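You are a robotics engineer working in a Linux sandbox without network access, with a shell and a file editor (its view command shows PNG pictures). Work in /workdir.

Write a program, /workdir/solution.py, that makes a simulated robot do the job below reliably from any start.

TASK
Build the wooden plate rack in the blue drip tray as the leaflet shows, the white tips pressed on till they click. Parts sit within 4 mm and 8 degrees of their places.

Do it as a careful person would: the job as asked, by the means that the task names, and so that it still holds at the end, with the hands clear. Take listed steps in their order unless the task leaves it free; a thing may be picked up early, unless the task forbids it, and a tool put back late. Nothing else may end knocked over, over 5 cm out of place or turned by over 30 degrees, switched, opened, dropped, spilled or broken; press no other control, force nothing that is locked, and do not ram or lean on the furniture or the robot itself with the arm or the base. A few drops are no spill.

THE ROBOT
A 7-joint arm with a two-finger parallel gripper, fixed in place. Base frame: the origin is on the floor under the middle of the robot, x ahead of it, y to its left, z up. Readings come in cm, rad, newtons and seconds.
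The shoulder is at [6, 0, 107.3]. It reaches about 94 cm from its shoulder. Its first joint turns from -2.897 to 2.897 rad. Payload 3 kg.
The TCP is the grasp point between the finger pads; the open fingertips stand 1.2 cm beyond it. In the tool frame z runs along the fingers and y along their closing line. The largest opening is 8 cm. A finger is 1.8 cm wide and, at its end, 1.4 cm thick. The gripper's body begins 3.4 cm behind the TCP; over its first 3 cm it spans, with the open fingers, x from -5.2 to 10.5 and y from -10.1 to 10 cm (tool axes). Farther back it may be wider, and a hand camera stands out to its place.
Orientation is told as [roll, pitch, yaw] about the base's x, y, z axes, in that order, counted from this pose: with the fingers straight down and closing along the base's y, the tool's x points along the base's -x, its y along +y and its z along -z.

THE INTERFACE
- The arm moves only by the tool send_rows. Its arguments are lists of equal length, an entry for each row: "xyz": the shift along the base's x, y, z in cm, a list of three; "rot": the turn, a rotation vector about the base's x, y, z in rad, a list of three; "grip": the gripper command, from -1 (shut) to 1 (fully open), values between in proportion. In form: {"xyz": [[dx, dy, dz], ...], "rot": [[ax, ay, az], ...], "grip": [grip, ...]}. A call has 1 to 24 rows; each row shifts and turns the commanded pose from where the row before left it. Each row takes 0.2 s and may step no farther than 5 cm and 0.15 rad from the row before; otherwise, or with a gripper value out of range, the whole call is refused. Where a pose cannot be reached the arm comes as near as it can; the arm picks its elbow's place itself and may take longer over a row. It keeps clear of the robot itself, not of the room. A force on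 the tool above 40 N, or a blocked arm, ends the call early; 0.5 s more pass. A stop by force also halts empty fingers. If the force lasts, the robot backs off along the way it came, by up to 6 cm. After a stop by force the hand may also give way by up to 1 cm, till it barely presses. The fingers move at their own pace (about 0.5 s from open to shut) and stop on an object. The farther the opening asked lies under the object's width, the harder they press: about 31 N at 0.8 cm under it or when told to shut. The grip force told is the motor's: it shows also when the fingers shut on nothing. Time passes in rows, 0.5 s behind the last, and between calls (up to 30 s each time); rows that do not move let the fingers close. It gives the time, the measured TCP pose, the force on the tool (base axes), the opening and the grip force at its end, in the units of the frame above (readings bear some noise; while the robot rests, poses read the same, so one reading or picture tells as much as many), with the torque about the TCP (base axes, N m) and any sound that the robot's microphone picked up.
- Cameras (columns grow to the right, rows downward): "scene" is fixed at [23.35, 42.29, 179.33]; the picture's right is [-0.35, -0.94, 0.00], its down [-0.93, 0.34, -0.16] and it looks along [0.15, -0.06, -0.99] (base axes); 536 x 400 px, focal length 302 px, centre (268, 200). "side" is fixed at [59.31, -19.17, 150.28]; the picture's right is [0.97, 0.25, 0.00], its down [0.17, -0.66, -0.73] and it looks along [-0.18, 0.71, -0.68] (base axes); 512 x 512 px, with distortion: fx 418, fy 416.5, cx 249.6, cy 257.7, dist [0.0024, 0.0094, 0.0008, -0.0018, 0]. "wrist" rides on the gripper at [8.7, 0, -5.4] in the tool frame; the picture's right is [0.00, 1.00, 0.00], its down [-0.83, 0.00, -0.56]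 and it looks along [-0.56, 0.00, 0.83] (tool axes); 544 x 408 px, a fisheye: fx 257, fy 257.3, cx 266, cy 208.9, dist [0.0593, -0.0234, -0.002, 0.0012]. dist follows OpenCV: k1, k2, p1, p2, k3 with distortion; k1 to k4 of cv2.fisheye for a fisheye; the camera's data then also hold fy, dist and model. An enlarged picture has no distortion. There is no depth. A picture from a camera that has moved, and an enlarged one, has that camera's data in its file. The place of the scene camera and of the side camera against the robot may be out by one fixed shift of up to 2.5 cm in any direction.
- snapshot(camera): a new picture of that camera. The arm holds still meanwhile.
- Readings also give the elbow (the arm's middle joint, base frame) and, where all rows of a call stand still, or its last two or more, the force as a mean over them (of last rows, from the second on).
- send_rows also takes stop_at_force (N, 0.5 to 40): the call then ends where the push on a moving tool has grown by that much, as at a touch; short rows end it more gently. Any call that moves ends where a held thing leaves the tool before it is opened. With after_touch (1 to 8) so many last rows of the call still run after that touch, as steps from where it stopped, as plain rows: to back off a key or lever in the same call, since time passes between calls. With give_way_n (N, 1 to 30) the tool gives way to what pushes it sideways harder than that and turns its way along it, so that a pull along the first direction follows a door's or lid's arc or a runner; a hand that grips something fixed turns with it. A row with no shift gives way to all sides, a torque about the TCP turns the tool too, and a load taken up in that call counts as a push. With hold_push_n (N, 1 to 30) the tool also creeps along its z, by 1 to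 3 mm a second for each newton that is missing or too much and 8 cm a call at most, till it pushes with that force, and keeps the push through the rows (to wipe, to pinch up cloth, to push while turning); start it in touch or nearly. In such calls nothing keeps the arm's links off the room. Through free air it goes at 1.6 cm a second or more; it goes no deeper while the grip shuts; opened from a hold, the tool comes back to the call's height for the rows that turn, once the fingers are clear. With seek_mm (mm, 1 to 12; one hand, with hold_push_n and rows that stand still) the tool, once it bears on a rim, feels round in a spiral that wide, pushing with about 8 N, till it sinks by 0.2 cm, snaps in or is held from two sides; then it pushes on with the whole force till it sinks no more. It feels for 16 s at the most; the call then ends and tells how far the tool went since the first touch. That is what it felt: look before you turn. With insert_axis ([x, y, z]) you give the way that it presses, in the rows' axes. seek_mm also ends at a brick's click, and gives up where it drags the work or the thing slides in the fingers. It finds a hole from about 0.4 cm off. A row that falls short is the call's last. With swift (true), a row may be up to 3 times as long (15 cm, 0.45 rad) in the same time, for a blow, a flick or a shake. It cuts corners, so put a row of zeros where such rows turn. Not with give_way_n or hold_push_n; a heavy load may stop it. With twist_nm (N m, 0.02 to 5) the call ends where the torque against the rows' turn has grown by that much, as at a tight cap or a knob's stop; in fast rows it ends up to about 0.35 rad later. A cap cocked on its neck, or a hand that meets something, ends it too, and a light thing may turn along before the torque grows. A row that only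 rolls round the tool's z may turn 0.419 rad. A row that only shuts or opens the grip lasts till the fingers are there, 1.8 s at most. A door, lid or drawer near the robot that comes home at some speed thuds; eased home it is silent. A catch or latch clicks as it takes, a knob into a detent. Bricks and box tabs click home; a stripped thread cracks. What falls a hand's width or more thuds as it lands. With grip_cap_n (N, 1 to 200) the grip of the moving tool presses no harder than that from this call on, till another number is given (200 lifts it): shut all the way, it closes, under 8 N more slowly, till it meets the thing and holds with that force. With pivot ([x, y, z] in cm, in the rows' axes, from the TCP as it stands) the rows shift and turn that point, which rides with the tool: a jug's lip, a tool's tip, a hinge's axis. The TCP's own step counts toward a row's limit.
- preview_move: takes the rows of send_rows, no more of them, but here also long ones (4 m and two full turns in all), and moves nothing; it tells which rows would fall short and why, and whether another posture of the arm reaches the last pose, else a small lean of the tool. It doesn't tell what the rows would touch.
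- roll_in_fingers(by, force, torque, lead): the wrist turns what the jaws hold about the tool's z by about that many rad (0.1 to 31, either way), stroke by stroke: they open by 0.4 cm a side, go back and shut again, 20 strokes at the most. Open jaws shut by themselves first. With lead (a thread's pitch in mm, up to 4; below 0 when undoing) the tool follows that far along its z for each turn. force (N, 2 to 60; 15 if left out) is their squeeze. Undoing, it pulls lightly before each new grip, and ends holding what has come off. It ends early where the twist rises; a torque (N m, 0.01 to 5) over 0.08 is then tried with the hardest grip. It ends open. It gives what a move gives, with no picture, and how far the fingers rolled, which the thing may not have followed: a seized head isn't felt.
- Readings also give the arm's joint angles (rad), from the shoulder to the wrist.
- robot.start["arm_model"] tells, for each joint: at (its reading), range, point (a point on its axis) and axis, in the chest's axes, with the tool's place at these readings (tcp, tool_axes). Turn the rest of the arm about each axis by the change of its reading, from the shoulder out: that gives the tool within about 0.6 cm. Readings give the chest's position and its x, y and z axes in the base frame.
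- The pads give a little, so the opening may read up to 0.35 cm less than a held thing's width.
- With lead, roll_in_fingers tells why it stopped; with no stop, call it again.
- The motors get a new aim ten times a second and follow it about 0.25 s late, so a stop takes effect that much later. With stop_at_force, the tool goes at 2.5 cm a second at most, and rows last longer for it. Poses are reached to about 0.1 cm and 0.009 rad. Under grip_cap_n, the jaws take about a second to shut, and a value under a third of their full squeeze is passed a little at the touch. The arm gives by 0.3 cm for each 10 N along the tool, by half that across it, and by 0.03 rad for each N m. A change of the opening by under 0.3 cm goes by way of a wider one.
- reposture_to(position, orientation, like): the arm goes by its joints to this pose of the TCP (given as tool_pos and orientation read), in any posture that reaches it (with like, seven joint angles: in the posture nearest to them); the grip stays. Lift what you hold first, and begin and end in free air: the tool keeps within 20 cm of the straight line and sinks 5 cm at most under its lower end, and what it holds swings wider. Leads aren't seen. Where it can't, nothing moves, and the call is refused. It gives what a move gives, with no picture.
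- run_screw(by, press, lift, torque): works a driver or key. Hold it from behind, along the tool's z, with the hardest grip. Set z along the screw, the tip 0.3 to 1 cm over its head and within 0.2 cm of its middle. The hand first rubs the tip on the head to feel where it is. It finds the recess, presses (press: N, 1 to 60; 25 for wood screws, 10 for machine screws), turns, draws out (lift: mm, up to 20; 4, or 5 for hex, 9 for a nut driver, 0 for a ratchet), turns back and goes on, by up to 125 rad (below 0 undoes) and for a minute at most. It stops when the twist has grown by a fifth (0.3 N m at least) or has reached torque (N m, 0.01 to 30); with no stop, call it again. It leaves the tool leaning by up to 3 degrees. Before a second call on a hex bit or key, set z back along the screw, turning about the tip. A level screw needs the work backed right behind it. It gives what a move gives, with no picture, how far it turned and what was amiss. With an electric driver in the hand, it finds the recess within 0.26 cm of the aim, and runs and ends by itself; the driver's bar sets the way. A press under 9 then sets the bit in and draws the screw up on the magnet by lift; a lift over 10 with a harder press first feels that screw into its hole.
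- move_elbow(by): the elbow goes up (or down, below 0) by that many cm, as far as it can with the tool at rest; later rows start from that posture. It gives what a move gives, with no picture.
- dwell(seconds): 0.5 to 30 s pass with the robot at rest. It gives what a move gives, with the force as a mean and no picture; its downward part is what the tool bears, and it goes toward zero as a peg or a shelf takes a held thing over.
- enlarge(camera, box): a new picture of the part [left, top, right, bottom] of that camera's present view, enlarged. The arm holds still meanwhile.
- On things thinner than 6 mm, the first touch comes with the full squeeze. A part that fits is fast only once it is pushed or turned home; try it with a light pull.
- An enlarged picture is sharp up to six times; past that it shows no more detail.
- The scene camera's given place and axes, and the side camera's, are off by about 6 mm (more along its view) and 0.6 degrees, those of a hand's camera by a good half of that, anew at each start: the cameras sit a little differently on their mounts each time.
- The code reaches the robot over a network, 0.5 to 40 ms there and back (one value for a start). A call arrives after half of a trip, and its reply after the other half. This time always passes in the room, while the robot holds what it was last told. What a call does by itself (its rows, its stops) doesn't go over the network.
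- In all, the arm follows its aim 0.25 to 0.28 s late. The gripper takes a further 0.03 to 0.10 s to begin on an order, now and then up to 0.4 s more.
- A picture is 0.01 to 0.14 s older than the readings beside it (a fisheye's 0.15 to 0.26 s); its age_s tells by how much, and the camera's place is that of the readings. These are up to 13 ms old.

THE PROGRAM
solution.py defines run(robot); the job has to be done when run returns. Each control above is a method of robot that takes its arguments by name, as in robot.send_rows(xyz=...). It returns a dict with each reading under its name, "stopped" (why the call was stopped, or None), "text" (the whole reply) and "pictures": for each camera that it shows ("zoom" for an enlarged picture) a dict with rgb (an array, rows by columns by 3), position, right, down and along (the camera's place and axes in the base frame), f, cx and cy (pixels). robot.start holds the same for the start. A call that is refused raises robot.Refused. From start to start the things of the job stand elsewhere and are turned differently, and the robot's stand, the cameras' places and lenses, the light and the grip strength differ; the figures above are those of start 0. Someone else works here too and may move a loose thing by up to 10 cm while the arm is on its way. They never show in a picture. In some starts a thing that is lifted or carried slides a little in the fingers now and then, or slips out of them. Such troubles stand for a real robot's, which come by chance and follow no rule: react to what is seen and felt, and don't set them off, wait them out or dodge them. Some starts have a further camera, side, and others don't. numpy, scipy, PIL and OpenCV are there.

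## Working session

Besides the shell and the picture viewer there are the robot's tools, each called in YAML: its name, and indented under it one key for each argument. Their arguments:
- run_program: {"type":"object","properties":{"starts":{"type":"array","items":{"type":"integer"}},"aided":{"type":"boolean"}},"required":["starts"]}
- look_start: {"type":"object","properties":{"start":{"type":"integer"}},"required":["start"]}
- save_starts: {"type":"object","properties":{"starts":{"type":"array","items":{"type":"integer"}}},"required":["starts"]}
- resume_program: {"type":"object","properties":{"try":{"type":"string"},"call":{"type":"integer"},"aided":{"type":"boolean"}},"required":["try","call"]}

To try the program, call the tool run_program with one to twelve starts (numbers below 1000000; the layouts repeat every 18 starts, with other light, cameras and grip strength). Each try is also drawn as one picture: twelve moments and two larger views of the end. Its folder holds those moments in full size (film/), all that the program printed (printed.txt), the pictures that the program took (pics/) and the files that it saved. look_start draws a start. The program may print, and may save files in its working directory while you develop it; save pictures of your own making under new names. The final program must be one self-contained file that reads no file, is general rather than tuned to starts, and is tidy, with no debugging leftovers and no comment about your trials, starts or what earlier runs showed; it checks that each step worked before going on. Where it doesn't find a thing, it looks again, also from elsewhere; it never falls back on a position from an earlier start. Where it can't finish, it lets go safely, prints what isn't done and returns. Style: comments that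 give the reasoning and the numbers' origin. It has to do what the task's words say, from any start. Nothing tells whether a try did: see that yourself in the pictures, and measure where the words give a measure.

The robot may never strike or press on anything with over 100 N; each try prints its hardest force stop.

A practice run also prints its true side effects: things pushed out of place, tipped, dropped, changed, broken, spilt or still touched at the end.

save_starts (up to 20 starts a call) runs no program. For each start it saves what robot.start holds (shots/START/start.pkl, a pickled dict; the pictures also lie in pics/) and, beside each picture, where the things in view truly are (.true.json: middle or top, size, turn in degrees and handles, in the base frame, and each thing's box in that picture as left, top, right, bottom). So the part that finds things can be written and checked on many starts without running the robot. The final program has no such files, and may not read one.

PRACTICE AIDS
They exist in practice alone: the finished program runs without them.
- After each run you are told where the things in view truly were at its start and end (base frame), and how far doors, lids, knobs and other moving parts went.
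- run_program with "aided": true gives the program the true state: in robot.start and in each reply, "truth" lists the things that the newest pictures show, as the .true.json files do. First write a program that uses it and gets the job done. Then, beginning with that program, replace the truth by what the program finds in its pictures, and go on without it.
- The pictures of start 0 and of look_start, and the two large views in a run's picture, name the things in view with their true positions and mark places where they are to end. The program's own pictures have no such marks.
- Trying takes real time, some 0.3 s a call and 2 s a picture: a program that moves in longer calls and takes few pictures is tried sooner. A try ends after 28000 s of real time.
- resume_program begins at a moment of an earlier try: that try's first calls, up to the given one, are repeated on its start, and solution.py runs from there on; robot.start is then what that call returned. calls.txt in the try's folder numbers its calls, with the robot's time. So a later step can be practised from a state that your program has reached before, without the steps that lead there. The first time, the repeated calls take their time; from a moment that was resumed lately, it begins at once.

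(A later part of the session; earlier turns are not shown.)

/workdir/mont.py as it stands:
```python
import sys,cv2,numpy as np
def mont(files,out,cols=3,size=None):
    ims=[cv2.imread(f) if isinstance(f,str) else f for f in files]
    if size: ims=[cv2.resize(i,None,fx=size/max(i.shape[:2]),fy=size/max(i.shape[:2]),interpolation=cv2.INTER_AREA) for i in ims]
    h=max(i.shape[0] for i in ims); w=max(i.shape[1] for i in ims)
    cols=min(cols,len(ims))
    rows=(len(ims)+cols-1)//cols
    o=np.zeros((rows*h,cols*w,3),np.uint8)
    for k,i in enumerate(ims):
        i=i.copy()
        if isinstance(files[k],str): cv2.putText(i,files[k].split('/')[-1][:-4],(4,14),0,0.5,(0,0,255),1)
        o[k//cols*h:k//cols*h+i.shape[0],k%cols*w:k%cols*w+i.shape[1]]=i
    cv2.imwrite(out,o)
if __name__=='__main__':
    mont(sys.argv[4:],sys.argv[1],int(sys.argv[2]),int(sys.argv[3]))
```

View /workdir/m.png

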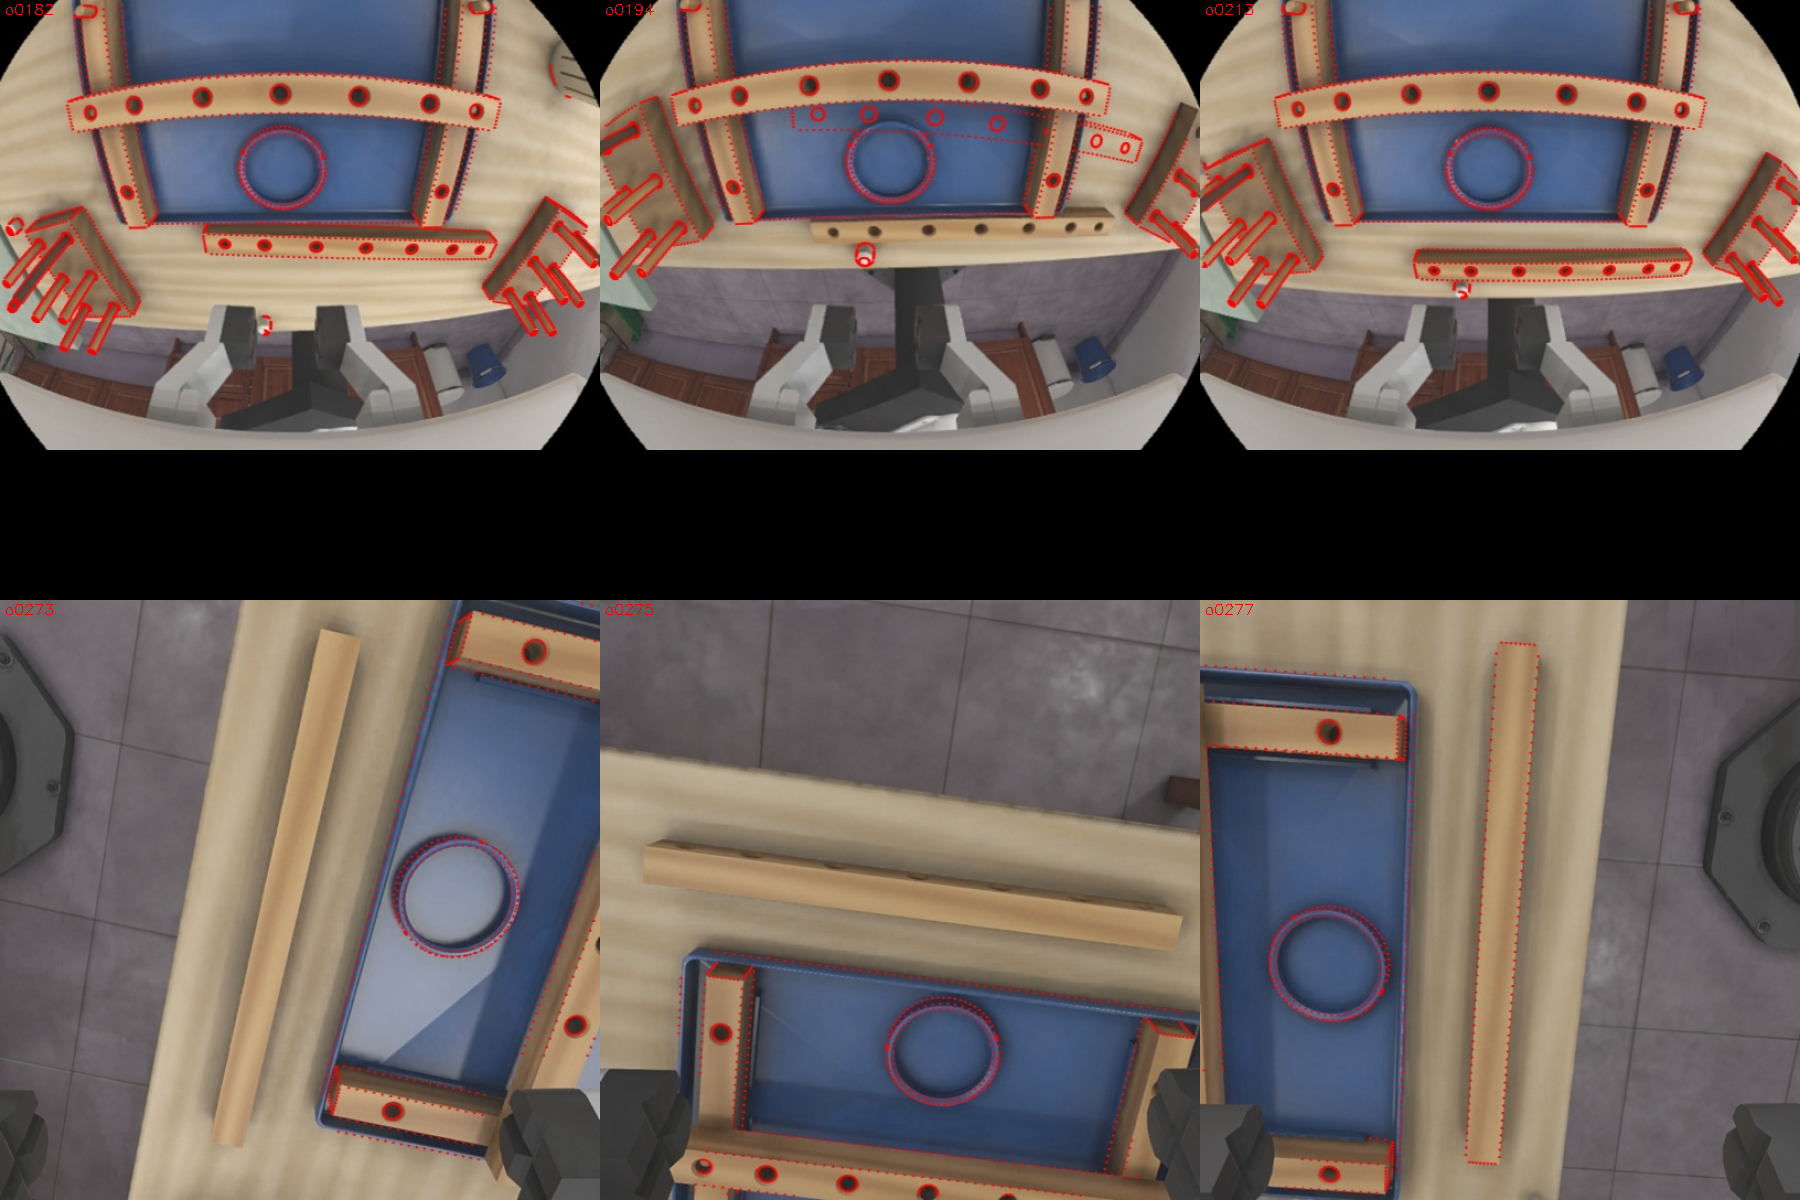

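```bash
cd /workdir && for f in runs/01[89]*/notes.txt runs/02[25]*/notes.txt; do grep -B4 " slid " $f | grep "pick ring\| slid " | awk -v f=$(basename $(dirname $f)) '/pick/{t=$NF; tl=$8} /slid/{print f, "twist",t,"tilt",tl,$0}'; done | cut -c1-170
```

```text
018_start36 twist 3.02 tilt 0.000 101 slid [-2.49 -2.75 0.010] [-2.82 -2.84 0.000] (4.50 5.00 0.70)
018_start40 twist 3.12 tilt 0.000 126 slid [-5.95 -5.14 0.010] [-6.00 -5.29 0.000] (4.00 3.80 2.40)
018_start40 twist -0.02 tilt 0.000 263 slid [0.32 0.22 -0.090] [3.33 2.83 0.000] (1.40 0.50 -0.30)
018_start42 twist 0.08 tilt 0.000 107 slid [-1.36 -1.37 0.000] [-1.46 -1.36 0.000] (3.70 3.60 -0.10)
018_start42 twist 2.96 tilt 0.000 176 slid [-7.79 -7.43 0.020] [-8.00 -7.55 0.000] (4.70 3.60 0.80)
018_start42 twist -0.21 tilt 0.000 326 slid [0.060 0.030 -0.030] [6.85 6.72 0.000] (0.70 1.30 -1.00)
018_start44 twist 2.98 tilt 0.000 104 slid [-4.20 -4.03 0.030] [-4.26 -4.23 0.000] (4.50 2.70 0.50)
018_start44 twist -0.17 tilt 0.000 247 slid [0.59 0.52 -0.010] [2.05 1.88 0.000] (3.00 2.00 -0.40)
018_start47 twist 3.02 tilt 0.000 100 slid [-4.27 -3.94 0.040] [-4.45 -4.02 0.000] (3.80 4.20 0.20)
018_start47 twist 3.01 tilt 0.000 246 slid [1.82 1.82 -0.010] [2.11 1.94 0.000] (-4.60 -5.60 1.90)
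019_start46 twist 2.95 tilt 0.000 111 slid [-5.38 -4.52 0.28] [-5.40 -4.45 0.000] (2.40 1.80 -6.00)
019_start46 twist -0.21 tilt 0.000 254 slid [3.46 2.84 0.21] [3.47 2.91 0.000] (-3.30 -3.00 -6.20)
019_start48 twist 3.07 tilt 0.000 101 slid [-3.61 -3.38 0.16] [-3.57 -3.50 0.000] (2.40 1.20 -5.20)
019_start48 twist -0.07 tilt 0.000 249 slid [1.80 1.76 0.29] [1.79 1.67 0.000] (-0.70 -1.40 -6.90)
019_start60 twist 0.09 tilt 0.000 106 slid [-1.39 -1.26 0.27] [-1.46 -1.37 0.000] (2.00 0.70 -6.60)
019_start60 twist 0.09 tilt 0.000 171 slid [-7.68 -7.69 0.73] [-7.88 -7.68 0.000] (0.20 -1.00 -0.10)
022_start72 twist 3.01 tilt 0.000 155 slid [-2.88 -3.02 0.28] [-2.84 -2.81 0.000] (4.90 5.30 4.20)
022_start72 twist -0.13 tilt 0.000 346 slid [1.21 1.24 -0.068] [0.93 0.94 0.000] (-4.30 -5.40 1.70)
025_start76 twist 3.13 tilt 0.000 182 slid [-6.21 -5.41 0.51] [-5.99 -5.30 0.000] (6.40 5.10 3.60)
025_start76 twist -0.02 tilt 0.000 463 slid [4.43 3.83 -0.14] [4.16 3.61 0.000] (-5.40 -4.20 -0.30)
025_start78 twist 0.09 tilt 0.000 127 slid [-1.83 -1.67 0.21] [-1.46 -1.37 0.000] (4.10 3.90 0.60)
025_start78 twist 2.96 tilt 0.000 191 slid [-8.20 -7.50 0.44] [-8.01 -7.54 0.000] (6.30 5.90 5.30)
025_start78 twist 2.96 tilt 0.000 210 slid [3.48 3.24 -0.036] [7.70 6.99 0.000] (-0.10 0.60 0.40)
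025_start78 twist 2.98 tilt 0.000 224 slid [1.24 1.07 -0.006] [4.65 4.23 0.000] (0.10 0.60 0.30)
025_start78 twist 2.98 tilt 0.000 238 slid [2.02 1.86 -0.076] [3.89 3.56 0.000] (0.90 -0.60 0.00)
025_start78 twist 2.99 tilt 0.000 252 slid [2.52 2.41 0.014] [2.28 2.15 0.000] (-4.90 -5.00 0.60)
025_start80 twist 2.98 tilt 0.000 182 slid [-4.43 -4.28 0.36] [-4.24 -4.25 0.000] (6.70 6.10 3.90)
025_start80 twist 2.98 tilt 0.000 1087 slid [1.49 1.37 -0.029] [2.43 2.36 0.000] (-1.90 -1.10 1.20)
025_start80 twist 2.98 tilt 0.000 1101 slid [1.61 1.59 -0.17] [1.35 1.38 0.000] (-3.30 -4.60 -0.40)
025_start82 twist 2.95 tilt 0.000 128 slid [-5.65 -4.64 0.36] [-5.41 -4.44 0.000] (5.60 5.90 5.00)
025_start82 twist -0.20 tilt 0.000 347 slid [3.68 3.05 -0.16] [3.53 2.89 0.000] (0.70 1.20 0.10)
025_start83 twist 3.01 tilt 0.000  99 slid [-4.78 -4.13 0.25] [-4.47 -4.01 0.000] (6.20 5.10 3.30)
025_start83 twist -0.13 tilt 0.000 288 slid [2.84 2.46 -0.063] [2.71 2.33 0.000] (-0.80 0.80 0.40)
```

```bash
cd /workdir && for s in 76 81 82 83; do echo "--- $s"; grep "=====\|TROUBLE\|DROP\|recovered\|GIVENUP\|LEAN\|leans\|drag\|thud\|spot" runs/025_start$s/notes.txt | cut -c1-130 | awk '/dowel 1 of the back/{f=1} f' | awk '{ if ($2=="=====") {h=$0} else { if (h) print h; h=""; print } }' | head -64; done
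```

```text
--- 76
273 ===== dowel 4 of the back rail 650.50
282    extra {'heard': 'thud, thud'}
282 DROP dowel 4 0.00
283    extra {'heard': 'thud'}
283 TROUBLE the dowel has slipped out of the fingers
337 ===== dowel 5 of the back rail 780.20
383 DROP dowel 2 0.02
384 TROUBLE the dowel has slipped out of the fingers
399 recovered dowel 0 [31.02 67.23 78.83] [0.000 0.000 1.00]
466 ===== dowel 1 of the front rail 1050.90
513    extra {'heard': 'thud'}
513 DROP dowel 4 0.00
514 TROUBLE the dowel has slipped out of the fingers
531 recovered dowel 1 [40.71 62.30 75.82] [0.000 0.95 -0.32]
576 spot dowel (23.97 24.47 24.97 25.47)
591 TROUBLE the dowel touched something over its place
592 spot dowel (22.68 23.18 23.68 24.18)
634 TROUBLE the dowel did not go in
635 spot dowel (22.68 23.18 23.68 24.18)
653 TROUBLE the dowel touched something over its place
654 TROUBLE the arm was stopped on its way (stopped in row 1: the force on the tool passed its limit at 40 N (the readings are fro
655 spot dowel (22.67 23.17 23.67 24.17)
659 TROUBLE the dowel touched something over its place
659 GIVENUP dowel 1 of the front rail
659 spot dowel (22.67 23.17 23.67 24.17)
660 TROUBLE the arm was stopped on its way (stopped in row 2: the force on the tool passed its limit at 40 N (the readings are fro
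661 TROUBLE the arm was stopped on its way (stopped in row 1: the force on the tool passed its limit at 40 N (the readings are fro
662 spot dowel (22.67 23.17 23.67 24.17)
708 TROUBLE the dowel did not go in
709 spot dowel (22.67 23.17 23.67 24.17)
741 TROUBLE the dowel touched something over its place
742 spot dowel (22.67 23.17 23.67 24.17)
758 TROUBLE the dowel touched something over its place
759 spot dowel (22.67 23.17 23.67 24.17)
787 TROUBLE the dowel touched something over its place
790    extra {'heard': 'thud', 'stops so far': '10, the hardest at 57 N'}
790 ===== dowel 2 of the front rail 1560.60
797 TROUBLE the dowel is no longer where it was
819 ===== dowel 3 of the front rail 1615.80
829 DROP dowel 2 0.00
830 TROUBLE the dowel has slipped out of the fingers
847 recovered dowel 1 [77.00 28.98 77.06] [-0.000 1.00 0.007]
869 ===== dowel 4 of the front rail 1714.90
869 spot peg (1.70 3.42 2.68 3.44)
893 spot dowel (37.74 38.24)
939 ===== dowel 5 of the front rail 1878.40
939 TROUBLE no dowel is left in sight
940 TROUBLE no dowel is left in sight
941 TROUBLE no dowel is left in sight
942 TROUBLE no dowel is left in sight
943 TROUBLE no dowel is left in sight
944 TROUBLE no dowel is left in sight
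944 GIVENUP dowel 5 of the front rail
944 ===== left peg 1885.80
963 LEAN peg
967 ===== right peg 1922.10
985 LEAN peg
989 ===== left tip 1958.90
1007 LEAN tip
1011 ===== right tip 1993.70
1031 LEAN tip
1042 leans True 0.94
1060 leans False 0.24
1060 ===== cup 2076.20
--- 81
196 ===== dowel 2 of the back rail 502.80
206    extra {'heard': 'thud'}
206 DROP dowel 4 0.00
207    extra {'heard': 'thud'}
207 TROUBLE the dowel has slipped out of the fingers
375 ===== dowel 5 of the back rail 883.50
389 recovered dowel 1 [28.55 66.90 74.73] [-0.000 0.99 -0.11]
400    extra {'heard': 'thud'}
400 DROP dowel 4 0.00
401 TROUBLE the dowel has slipped out of the fingers
416 recovered dowel 1 [18.19 56.59 76.23] [0.000 0.89 0.46]
480 ===== dowel 3 of the front rail 1091.20
491 DROP dowel 4 0.00
492 TROUBLE the dowel has slipped out of the fingers
507 recovered dowel 0 [22.57 63.75 78.78] [0.000 0.000 1.00]
550 ===== dowel 5 of the front rail 1223.00
550 drag dowel inf None
550 TROUBLE there is no way to take the dowel
551 spot peg (0.03 0.56 1.02 1.54)
571 spot dowel (28.29 28.79 26.70 27.77)
577 TROUBLE the dowel is no longer where it was
578 spot dowel (28.34 28.84 26.75 27.82)
580 TROUBLE the dowel is not where it lay
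611 TROUBLE no dowel is left in sight
634 recovered dowel 1 [28.59 66.87 75.01] [-0.000 0.99 0.15]
634 spot dowel (28.34 28.84 26.75 27.82)
640 TROUBLE the dowel is no longer where it was
641 spot dowel (28.36 28.86 26.77 27.83)
643 TROUBLE the dowel is not where it lay
643 GIVENUP dowel 5 of the front rail
643 ===== left peg 1486.20
661 LEAN peg
665 ===== right peg 1521.20
681 LEAN peg
685 ===== left tip 1555.00
703 LEAN tip
707 ===== right tip 1588.90
725 LEAN tip
729 ===== cup 1624.30
765 leans False 0.00
--- 82
219 ===== dowel 4 of the back rail 516.10
229 DROP dowel 3 0.00
230 TROUBLE the dowel has slipped out of the fingers
246 recovered dowel 1 [21.55 70.74 77.23] [0.000 1.00 0.000]
274 TROUBLE the dowel 4 of the back rail did not go in
275 spot dowel (0.31 1.09 1.14 1.63)
455 ===== left peg 954.30
471 LEAN peg
498 ===== left tip 1022.60
515 LEAN tip
519 ===== right tip 1056.40
536 LEAN tip
547 leans True 0.52
564 leans False 0.04
--- 83
144 ===== dowel 2 of the back rail 322.40
153 DROP dowel 2 0.00
154 TROUBLE the dowel has slipped out of the fingers
169 recovered dowel 0 [60.61 21.56 78.84] [0.000 0.000 1.00]
209 ===== dowel 4 of the back rail 448.00
218 DROP dowel 2 0.04
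219 TROUBLE the dowel has slipped out of the fingers
235 recovered dowel 0 [24.92 69.43 78.84] [0.000 0.000 1.00]
316 ===== dowel 2 of the front rail 638.30
325 DROP dowel 3 0.01
326 TROUBLE the dowel has slipped out of the fingers
342 recovered dowel 0 [64.71 18.67 78.84] [0.000 0.000 1.00]
406 ===== dowel 5 of the front rail 801.00
415    extra {'heard': 'thud'}
415 DROP dowel 4 0.03
416 TROUBLE the dowel has slipped out of the fingers
433 recovered dowel 1 [28.54 78.44 77.09] [-0.000 1.00 0.006]
```

```bash
cd /workdir && awk '$1>=531 && $1<=640' runs/025_start76/notes.txt | grep -v "  start\|scan\|guess\| lean " | cut -c1-210 | head -70;  awk '$1>=246 && $1<=300' runs/025_start82/notes.txt | grep -v "  start\|scan\|guess\| lean " | cut -c1-210; ls runs/025_start76/o05[7-9]*.jpg  runs/025_start82/o02[4-7]*.jpg | tr '\n' ' '
```

```text
531 recovered dowel 1 [40.71 62.30 75.82] [0.000 0.95 -0.32]
576 spot dowel (23.97 24.47 24.97 25.47)
578 sight dowel 0.82 109.00
578 pick dowel [0.000 0.84 1.20] [0.000 -1.57 -1.57] 2.78 11.30 1.21
581 sight dowel 0.75 109.00
581 near [0.026 0.016 0.047] 0.00
585 grip 0.83 39.50 (0.30 -0.10 1.20) [0.022 -0.077 0.010]
590 touch [-0.001 3.82 -2.96] (0.70 -0.40 0.40)
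591 touch [0.017 3.75 -2.97] (-0.50 1.30 1.40)
591 TROUBLE the dowel touched something over its place
592 spot dowel (22.68 23.18 23.68 24.18)
596    extra {'out of reach, approached as far as the arm can': 'row 19 (row 19: the arm is stretched; short by 0.2 cm and 0.105 rad)'}
597    extra {'out of reach, approached as far as the arm can': 'row 1 (row 1: the arm is stretched; short by 0.2 cm and 0.087 rad)'}
598    extra {'out of reach, approached as far as the arm can': 'row 1 (row 1: the arm is stretched; short by 0.5 cm and 0.07 rad)'}
599    extra {'out of reach, approached as far as the arm can': 'row 1 (row 1: the arm is stretched; short by 0.5 cm and 0.07 rad)'}
600 seat dowel ((0.69 [-0.024 -0.000 0.006] 0.01) (0.69 [-0.024 -0.000 0.006] 0.01)) 45.00
601    extra {'out of reach, approached as far as the arm can': 'row 1 (row 1: the arm is stretched; short by 1.1 cm and 0.122 rad)'}
602    extra {'out of reach, approached as far as the arm can': 'row 1 (row 1: the arm is stretched; short by 0.4 cm and 0.052 rad)'}
603    extra {'out of reach, approached as far as the arm can': 'row 1 (row 1: the arm is stretched; short by 0.4 cm and 0.035 rad)'}
604    extra {'out of reach, approached as far as the arm can': 'row 1 (row 1: the arm is stretched; short by 1.2 cm and 0.14 rad)'}
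605    extra {'out of reach, approached as far as the arm can': 'row 1 (row 1: the arm is stretched; short by 1.1 cm and 0.122 rad)'}
605 mouth [-4.28 13.52 -5.10] [0.008 -0.013 -1.69] (0.10 -0.20 0.20)
606    extra {'out of reach, approached as far as the arm can': 'row 1 (row 1: the arm is stretched; short by 0.5 cm and 0.087 rad)'}
607    extra {'out of reach, approached as far as the arm can': 'row 2 (row 2: the arm is stretched; short by 0.3 cm and 0.017 rad)'}
608    extra {'out of reach, approached as far as the arm can': 'row 2 (row 2: the arm is stretched; short by 0.4 cm and 0.017 rad)'}
609    extra {'out of reach, approached as far as the arm can': 'row 2 (row 2: the arm is stretched; short by 0.3 cm and 0.017 rad)'}
610    extra {'out of reach, approached as far as the arm can': 'row 2 (row 2: the arm is stretched; short by 0.3 cm and 0.017 rad)'}
610 down 4 [-3.05 -4.13 13.97] (0.00 -0.20 0.40) [0.006 -0.022 -1.60]
611    extra {'out of reach, approached as far as the arm can': 'row 1 (row 1: the arm is stretched; short by 0.5 cm and 0.122 rad)'}
612    extra {'out of reach, approached as far as the arm can': 'row 1 (row 1: the arm is stretched; short by 0.4 cm and 0.052 rad)'}
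613    extra {'out of reach, approached as far as the arm can': 'row 1 (row 1: the arm is stretched; short by 0.4 cm and 0.052 rad)'}
614 seat dowel ((0.69 [-0.005 0.003 -0.001] 0.00) (0.69 [-0.005 0.003 -0.001] 0.00)) 46.00
615    extra {'out of reach, approached as far as the arm can': 'row 1 (row 1: the arm is stretched; short by 1.1 cm and 0.122 rad)'}
616    extra {'out of reach, approached as far as the arm can': 'row 1 (row 1: the arm is stretched; short by 0.4 cm and 0.052 rad)'}
617    extra {'out of reach, approached as far as the arm can': 'row 1 (row 1: the arm is stretched; short by 0.5 cm and 0.052 rad)'}
618    extra {'out of reach, approached as far as the arm can': 'row 1 (row 1: the arm is stretched; short by 1.3 cm and 0.14 rad)'}
619    extra {'out of reach, approached as far as the arm can': 'row 1 (row 1: the arm is stretched; short by 1.3 cm and 0.14 rad)'}
619 mouth [-5.48 12.50 -4.01] [0.018 -0.021 -1.53] (-0.90 0.50 -0.40)
620    extra {'out of reach, approached as far as the arm can': 'row 1 (row 1: the arm is stretched; short by 0.5 cm and 0.087 rad)'}
621    extra {'out of reach, approached as far as the arm can': 'row 4 (row 4: the arm is stretched; short by 0.3 cm and 0.017 rad)'}
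622    extra {'out of reach, approached as far as the arm can': 'row 2 (row 2: the arm is stretched; short by 0.3 cm and 0.017 rad)'}
623    extra {'out of reach, approached as far as the arm can': 'row 7 (row 7: the arm is stretched; short by 0.4 cm and 0.017 rad)'}
624    extra {'out of reach, approached as far as the arm can': 'row 3 (row 3: the arm is stretched; short by 0.3 cm and 0.017 rad)'}
624 down 4 [-3.51 -5.10 11.78] (-0.10 0.70 0.20) [0.031 -0.020 -1.34]
625    extra {'out of reach, approached as far as the arm can': 'row 1 (row 1: the arm is stretched; short by 0.7 cm and 0.122 rad)'}
626    extra {'out of reach, approached as far as the arm can': 'row 1 (row 1: the arm is stretched; short by 0.4 cm and 0.035 rad)'}
628 seat dowel ((0.81 [0.009 0.003 -0.003] -0.00) (0.81 [0.009 0.003 -0.003] -0.00)) 44.00
629    extra {'out of reach, approached as far as the arm can': 'row 1 (row 1: the arm is stretched; short by 1.0 cm and 0.105 rad)'}
630    extra {'out of reach, approached as far as the arm can': 'row 2 (row 2: the arm is stretched; short by 0.7 cm and 0.052 rad)'}
631    extra {'out of reach, approached as far as the arm can': 'row 1 (row 1: the arm is stretched; short by 0.3 cm and 0.017 rad)'}
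632    extra {'out of reach, approached as far as the arm can': 'row 1 (row 1: the arm is stretched; short by 1.1 cm and 0.105 rad)'}
633    extra {'out of reach, approached as far as the arm can': 'row 1 (row 1: the arm is stretched; short by 0.8 cm and 0.07 rad)'}
633 mouth [-5.89 9.45 -2.55] [0.019 -0.019 -1.11] (0.10 -0.10 -0.20)
634 down 4 [-1.20 -1.64 8.88] (0.30 -0.10 -0.40) [0.008 0.001 -0.39]
634 TROUBLE the dowel did not go in
635 spot dowel (22.68 23.18 23.68 24.18)
640    extra {'out of reach, approached as far as the arm can': 'row 1 (row 1: joint 5, 7 at its end (1 is at the shoulder); short by 0.2 cm and 0.105 rad)'}
246 recovered dowel 1 [21.55 70.74 77.23] [0.000 1.00 0.000]
248 sight dowel 0.76 86.00
248 pick dowel [0.000 1.14 7.30] [-1.57 -0.88 0.000] 2.78 17.35 2.49
251 sight dowel 0.75 87.00
251 near [0.042 -0.000 0.035] -0.00
255 grip 0.86 44.00 (-0.40 -0.10 -0.20) [0.019 -0.016 -0.014]
258 host rail (0.80 88.00) [-0.005 -0.000 -0.000] [-0.000 0.000 0.000]
261 seat dowel ((0.69 [0.032 -0.030 0.062] 0.00) (0.69 [0.032 -0.030 0.062] 0.00)) 62.00
261 host rail (0.87 156.00) [0.083 0.031 0.000] [0.000 -0.000 -0.000]
263 mouth [-0.040 0.054 -0.004] [0.004 0.004 0.001] (0.20 -0.20 -0.50)
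264 down 10 [0.022 -0.005 -1.23] (1.00 0.80 1.60) [-0.002 0.005 0.001]
266 seat dowel ((0.68 [0.13 0.004 -0.067] 0.01) (0.68 [0.13 0.004 -0.067] 0.01)) 48.00
266 host rail (0.88 159.00) [-0.010 0.10 -0.000] [-0.000 0.000 0.001]
268 mouth [0.074 -0.024 0.028] [-0.003 0.001 -0.000] (0.50 0.10 -1.00)
269 down 10 [0.016 -0.084 -1.36] (0.40 1.20 0.40) [0.006 -0.003 -0.000]
271 seat dowel ((0.68 [0.002 0.005 0.13] -0.00) (0.68 [0.002 0.005 0.13] -0.00)) 48.00
271 host rail (0.87 161.00) [-0.006 0.018 -0.000] [-0.000 0.000 0.001]
273 mouth [-0.012 -0.045 -0.021] [-0.001 0.000 0.000] (-0.50 0.00 0.50)
274 down 10 [0.033 0.050 -1.30] (0.60 -0.50 -0.40) [-0.001 0.000 0.000]
274 TROUBLE the dowel 4 of the back rail did not go in
275 spot dowel (0.31 1.09 1.14 1.63)
277 host stand (0.59 126.00) [-0.14 -0.060 0.000] [0.000 0.000 0.001]
280 seat dowel ((0.59 [-0.016 0.010 0.050] -0.00) (0.74 [-0.59 0.005 0.57] -0.07)) 60.00
280 host stand (0.54 247.00) [-0.14 0.067 0.000] [0.000 0.000 -0.001]
282 mouth [0.048 -0.014 -0.005] [-0.001 -0.002 0.002] (0.10 0.40 -0.70)
283 down 10 [-0.028 -0.041 1.92] (0.00 0.30 1.30) [-0.001 0.001 0.001]
285 down 14 [-0.008 0.029 1.83] (-0.30 0.00 3.10) [0.000 -0.004 -0.006]
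287 seat dowel ((0.61 [-0.083 -0.060 0.002] -0.00) (0.77 [-1.03 -0.054 0.80] -0.15)) 62.00
287 host stand (0.58 246.00) [0.011 -0.008 0.000] [0.000 0.000 0.001]
289 mouth [0.003 -0.031 0.059] [0.001 0.001 0.004] (0.50 -0.70 0.40)
290 down 10 [0.090 -0.065 0.031] (-0.60 0.40 0.70) [0.001 0.001 0.004]
295 sight dowel 0.63 83.00
295 pick dowel [0.000 0.000 7.10] [0.000 0.000 0.000] 2.80 6.97 2.14
298 sight dowel 0.67 83.00
298 near [-0.012 -0.055 0.000] -0.00
runs/025_start76/o0572.jpg runs/025_start76/o0574.jpg runs/025_start76/o0576.jpg runs/025_start76/o0578.jpg runs/025_start76/o0581.jpg runs/025_start76/o0587.jpg runs/025_start76/o0595.jpg runs/025_start82/o0242.jpg runs/025_start82/o0244.jpg runs/025_start82/o0246.jpg runs/025_start82/o0248.jpg runs/025_start82/o0251.jpg runs/025_start82/o0258.jpg runs/025_start82/o0261.jpg runs/025_start82/o0266.jpg runs/025_start82/o0271.jpg runs/025_start82/o0277.jpg 
```

```bash
cd /workdir && python3 mont.py m.png 3 520 runs/025_start82/o0251.jpg runs/025_start82/o0261.jpg runs/025_start82/o0266.jpg runs/025_start82/o0271.jpg runs/025_start82/o0280.jpg runs/025_start82/o0287.jpg
```

```text
(no output)
```

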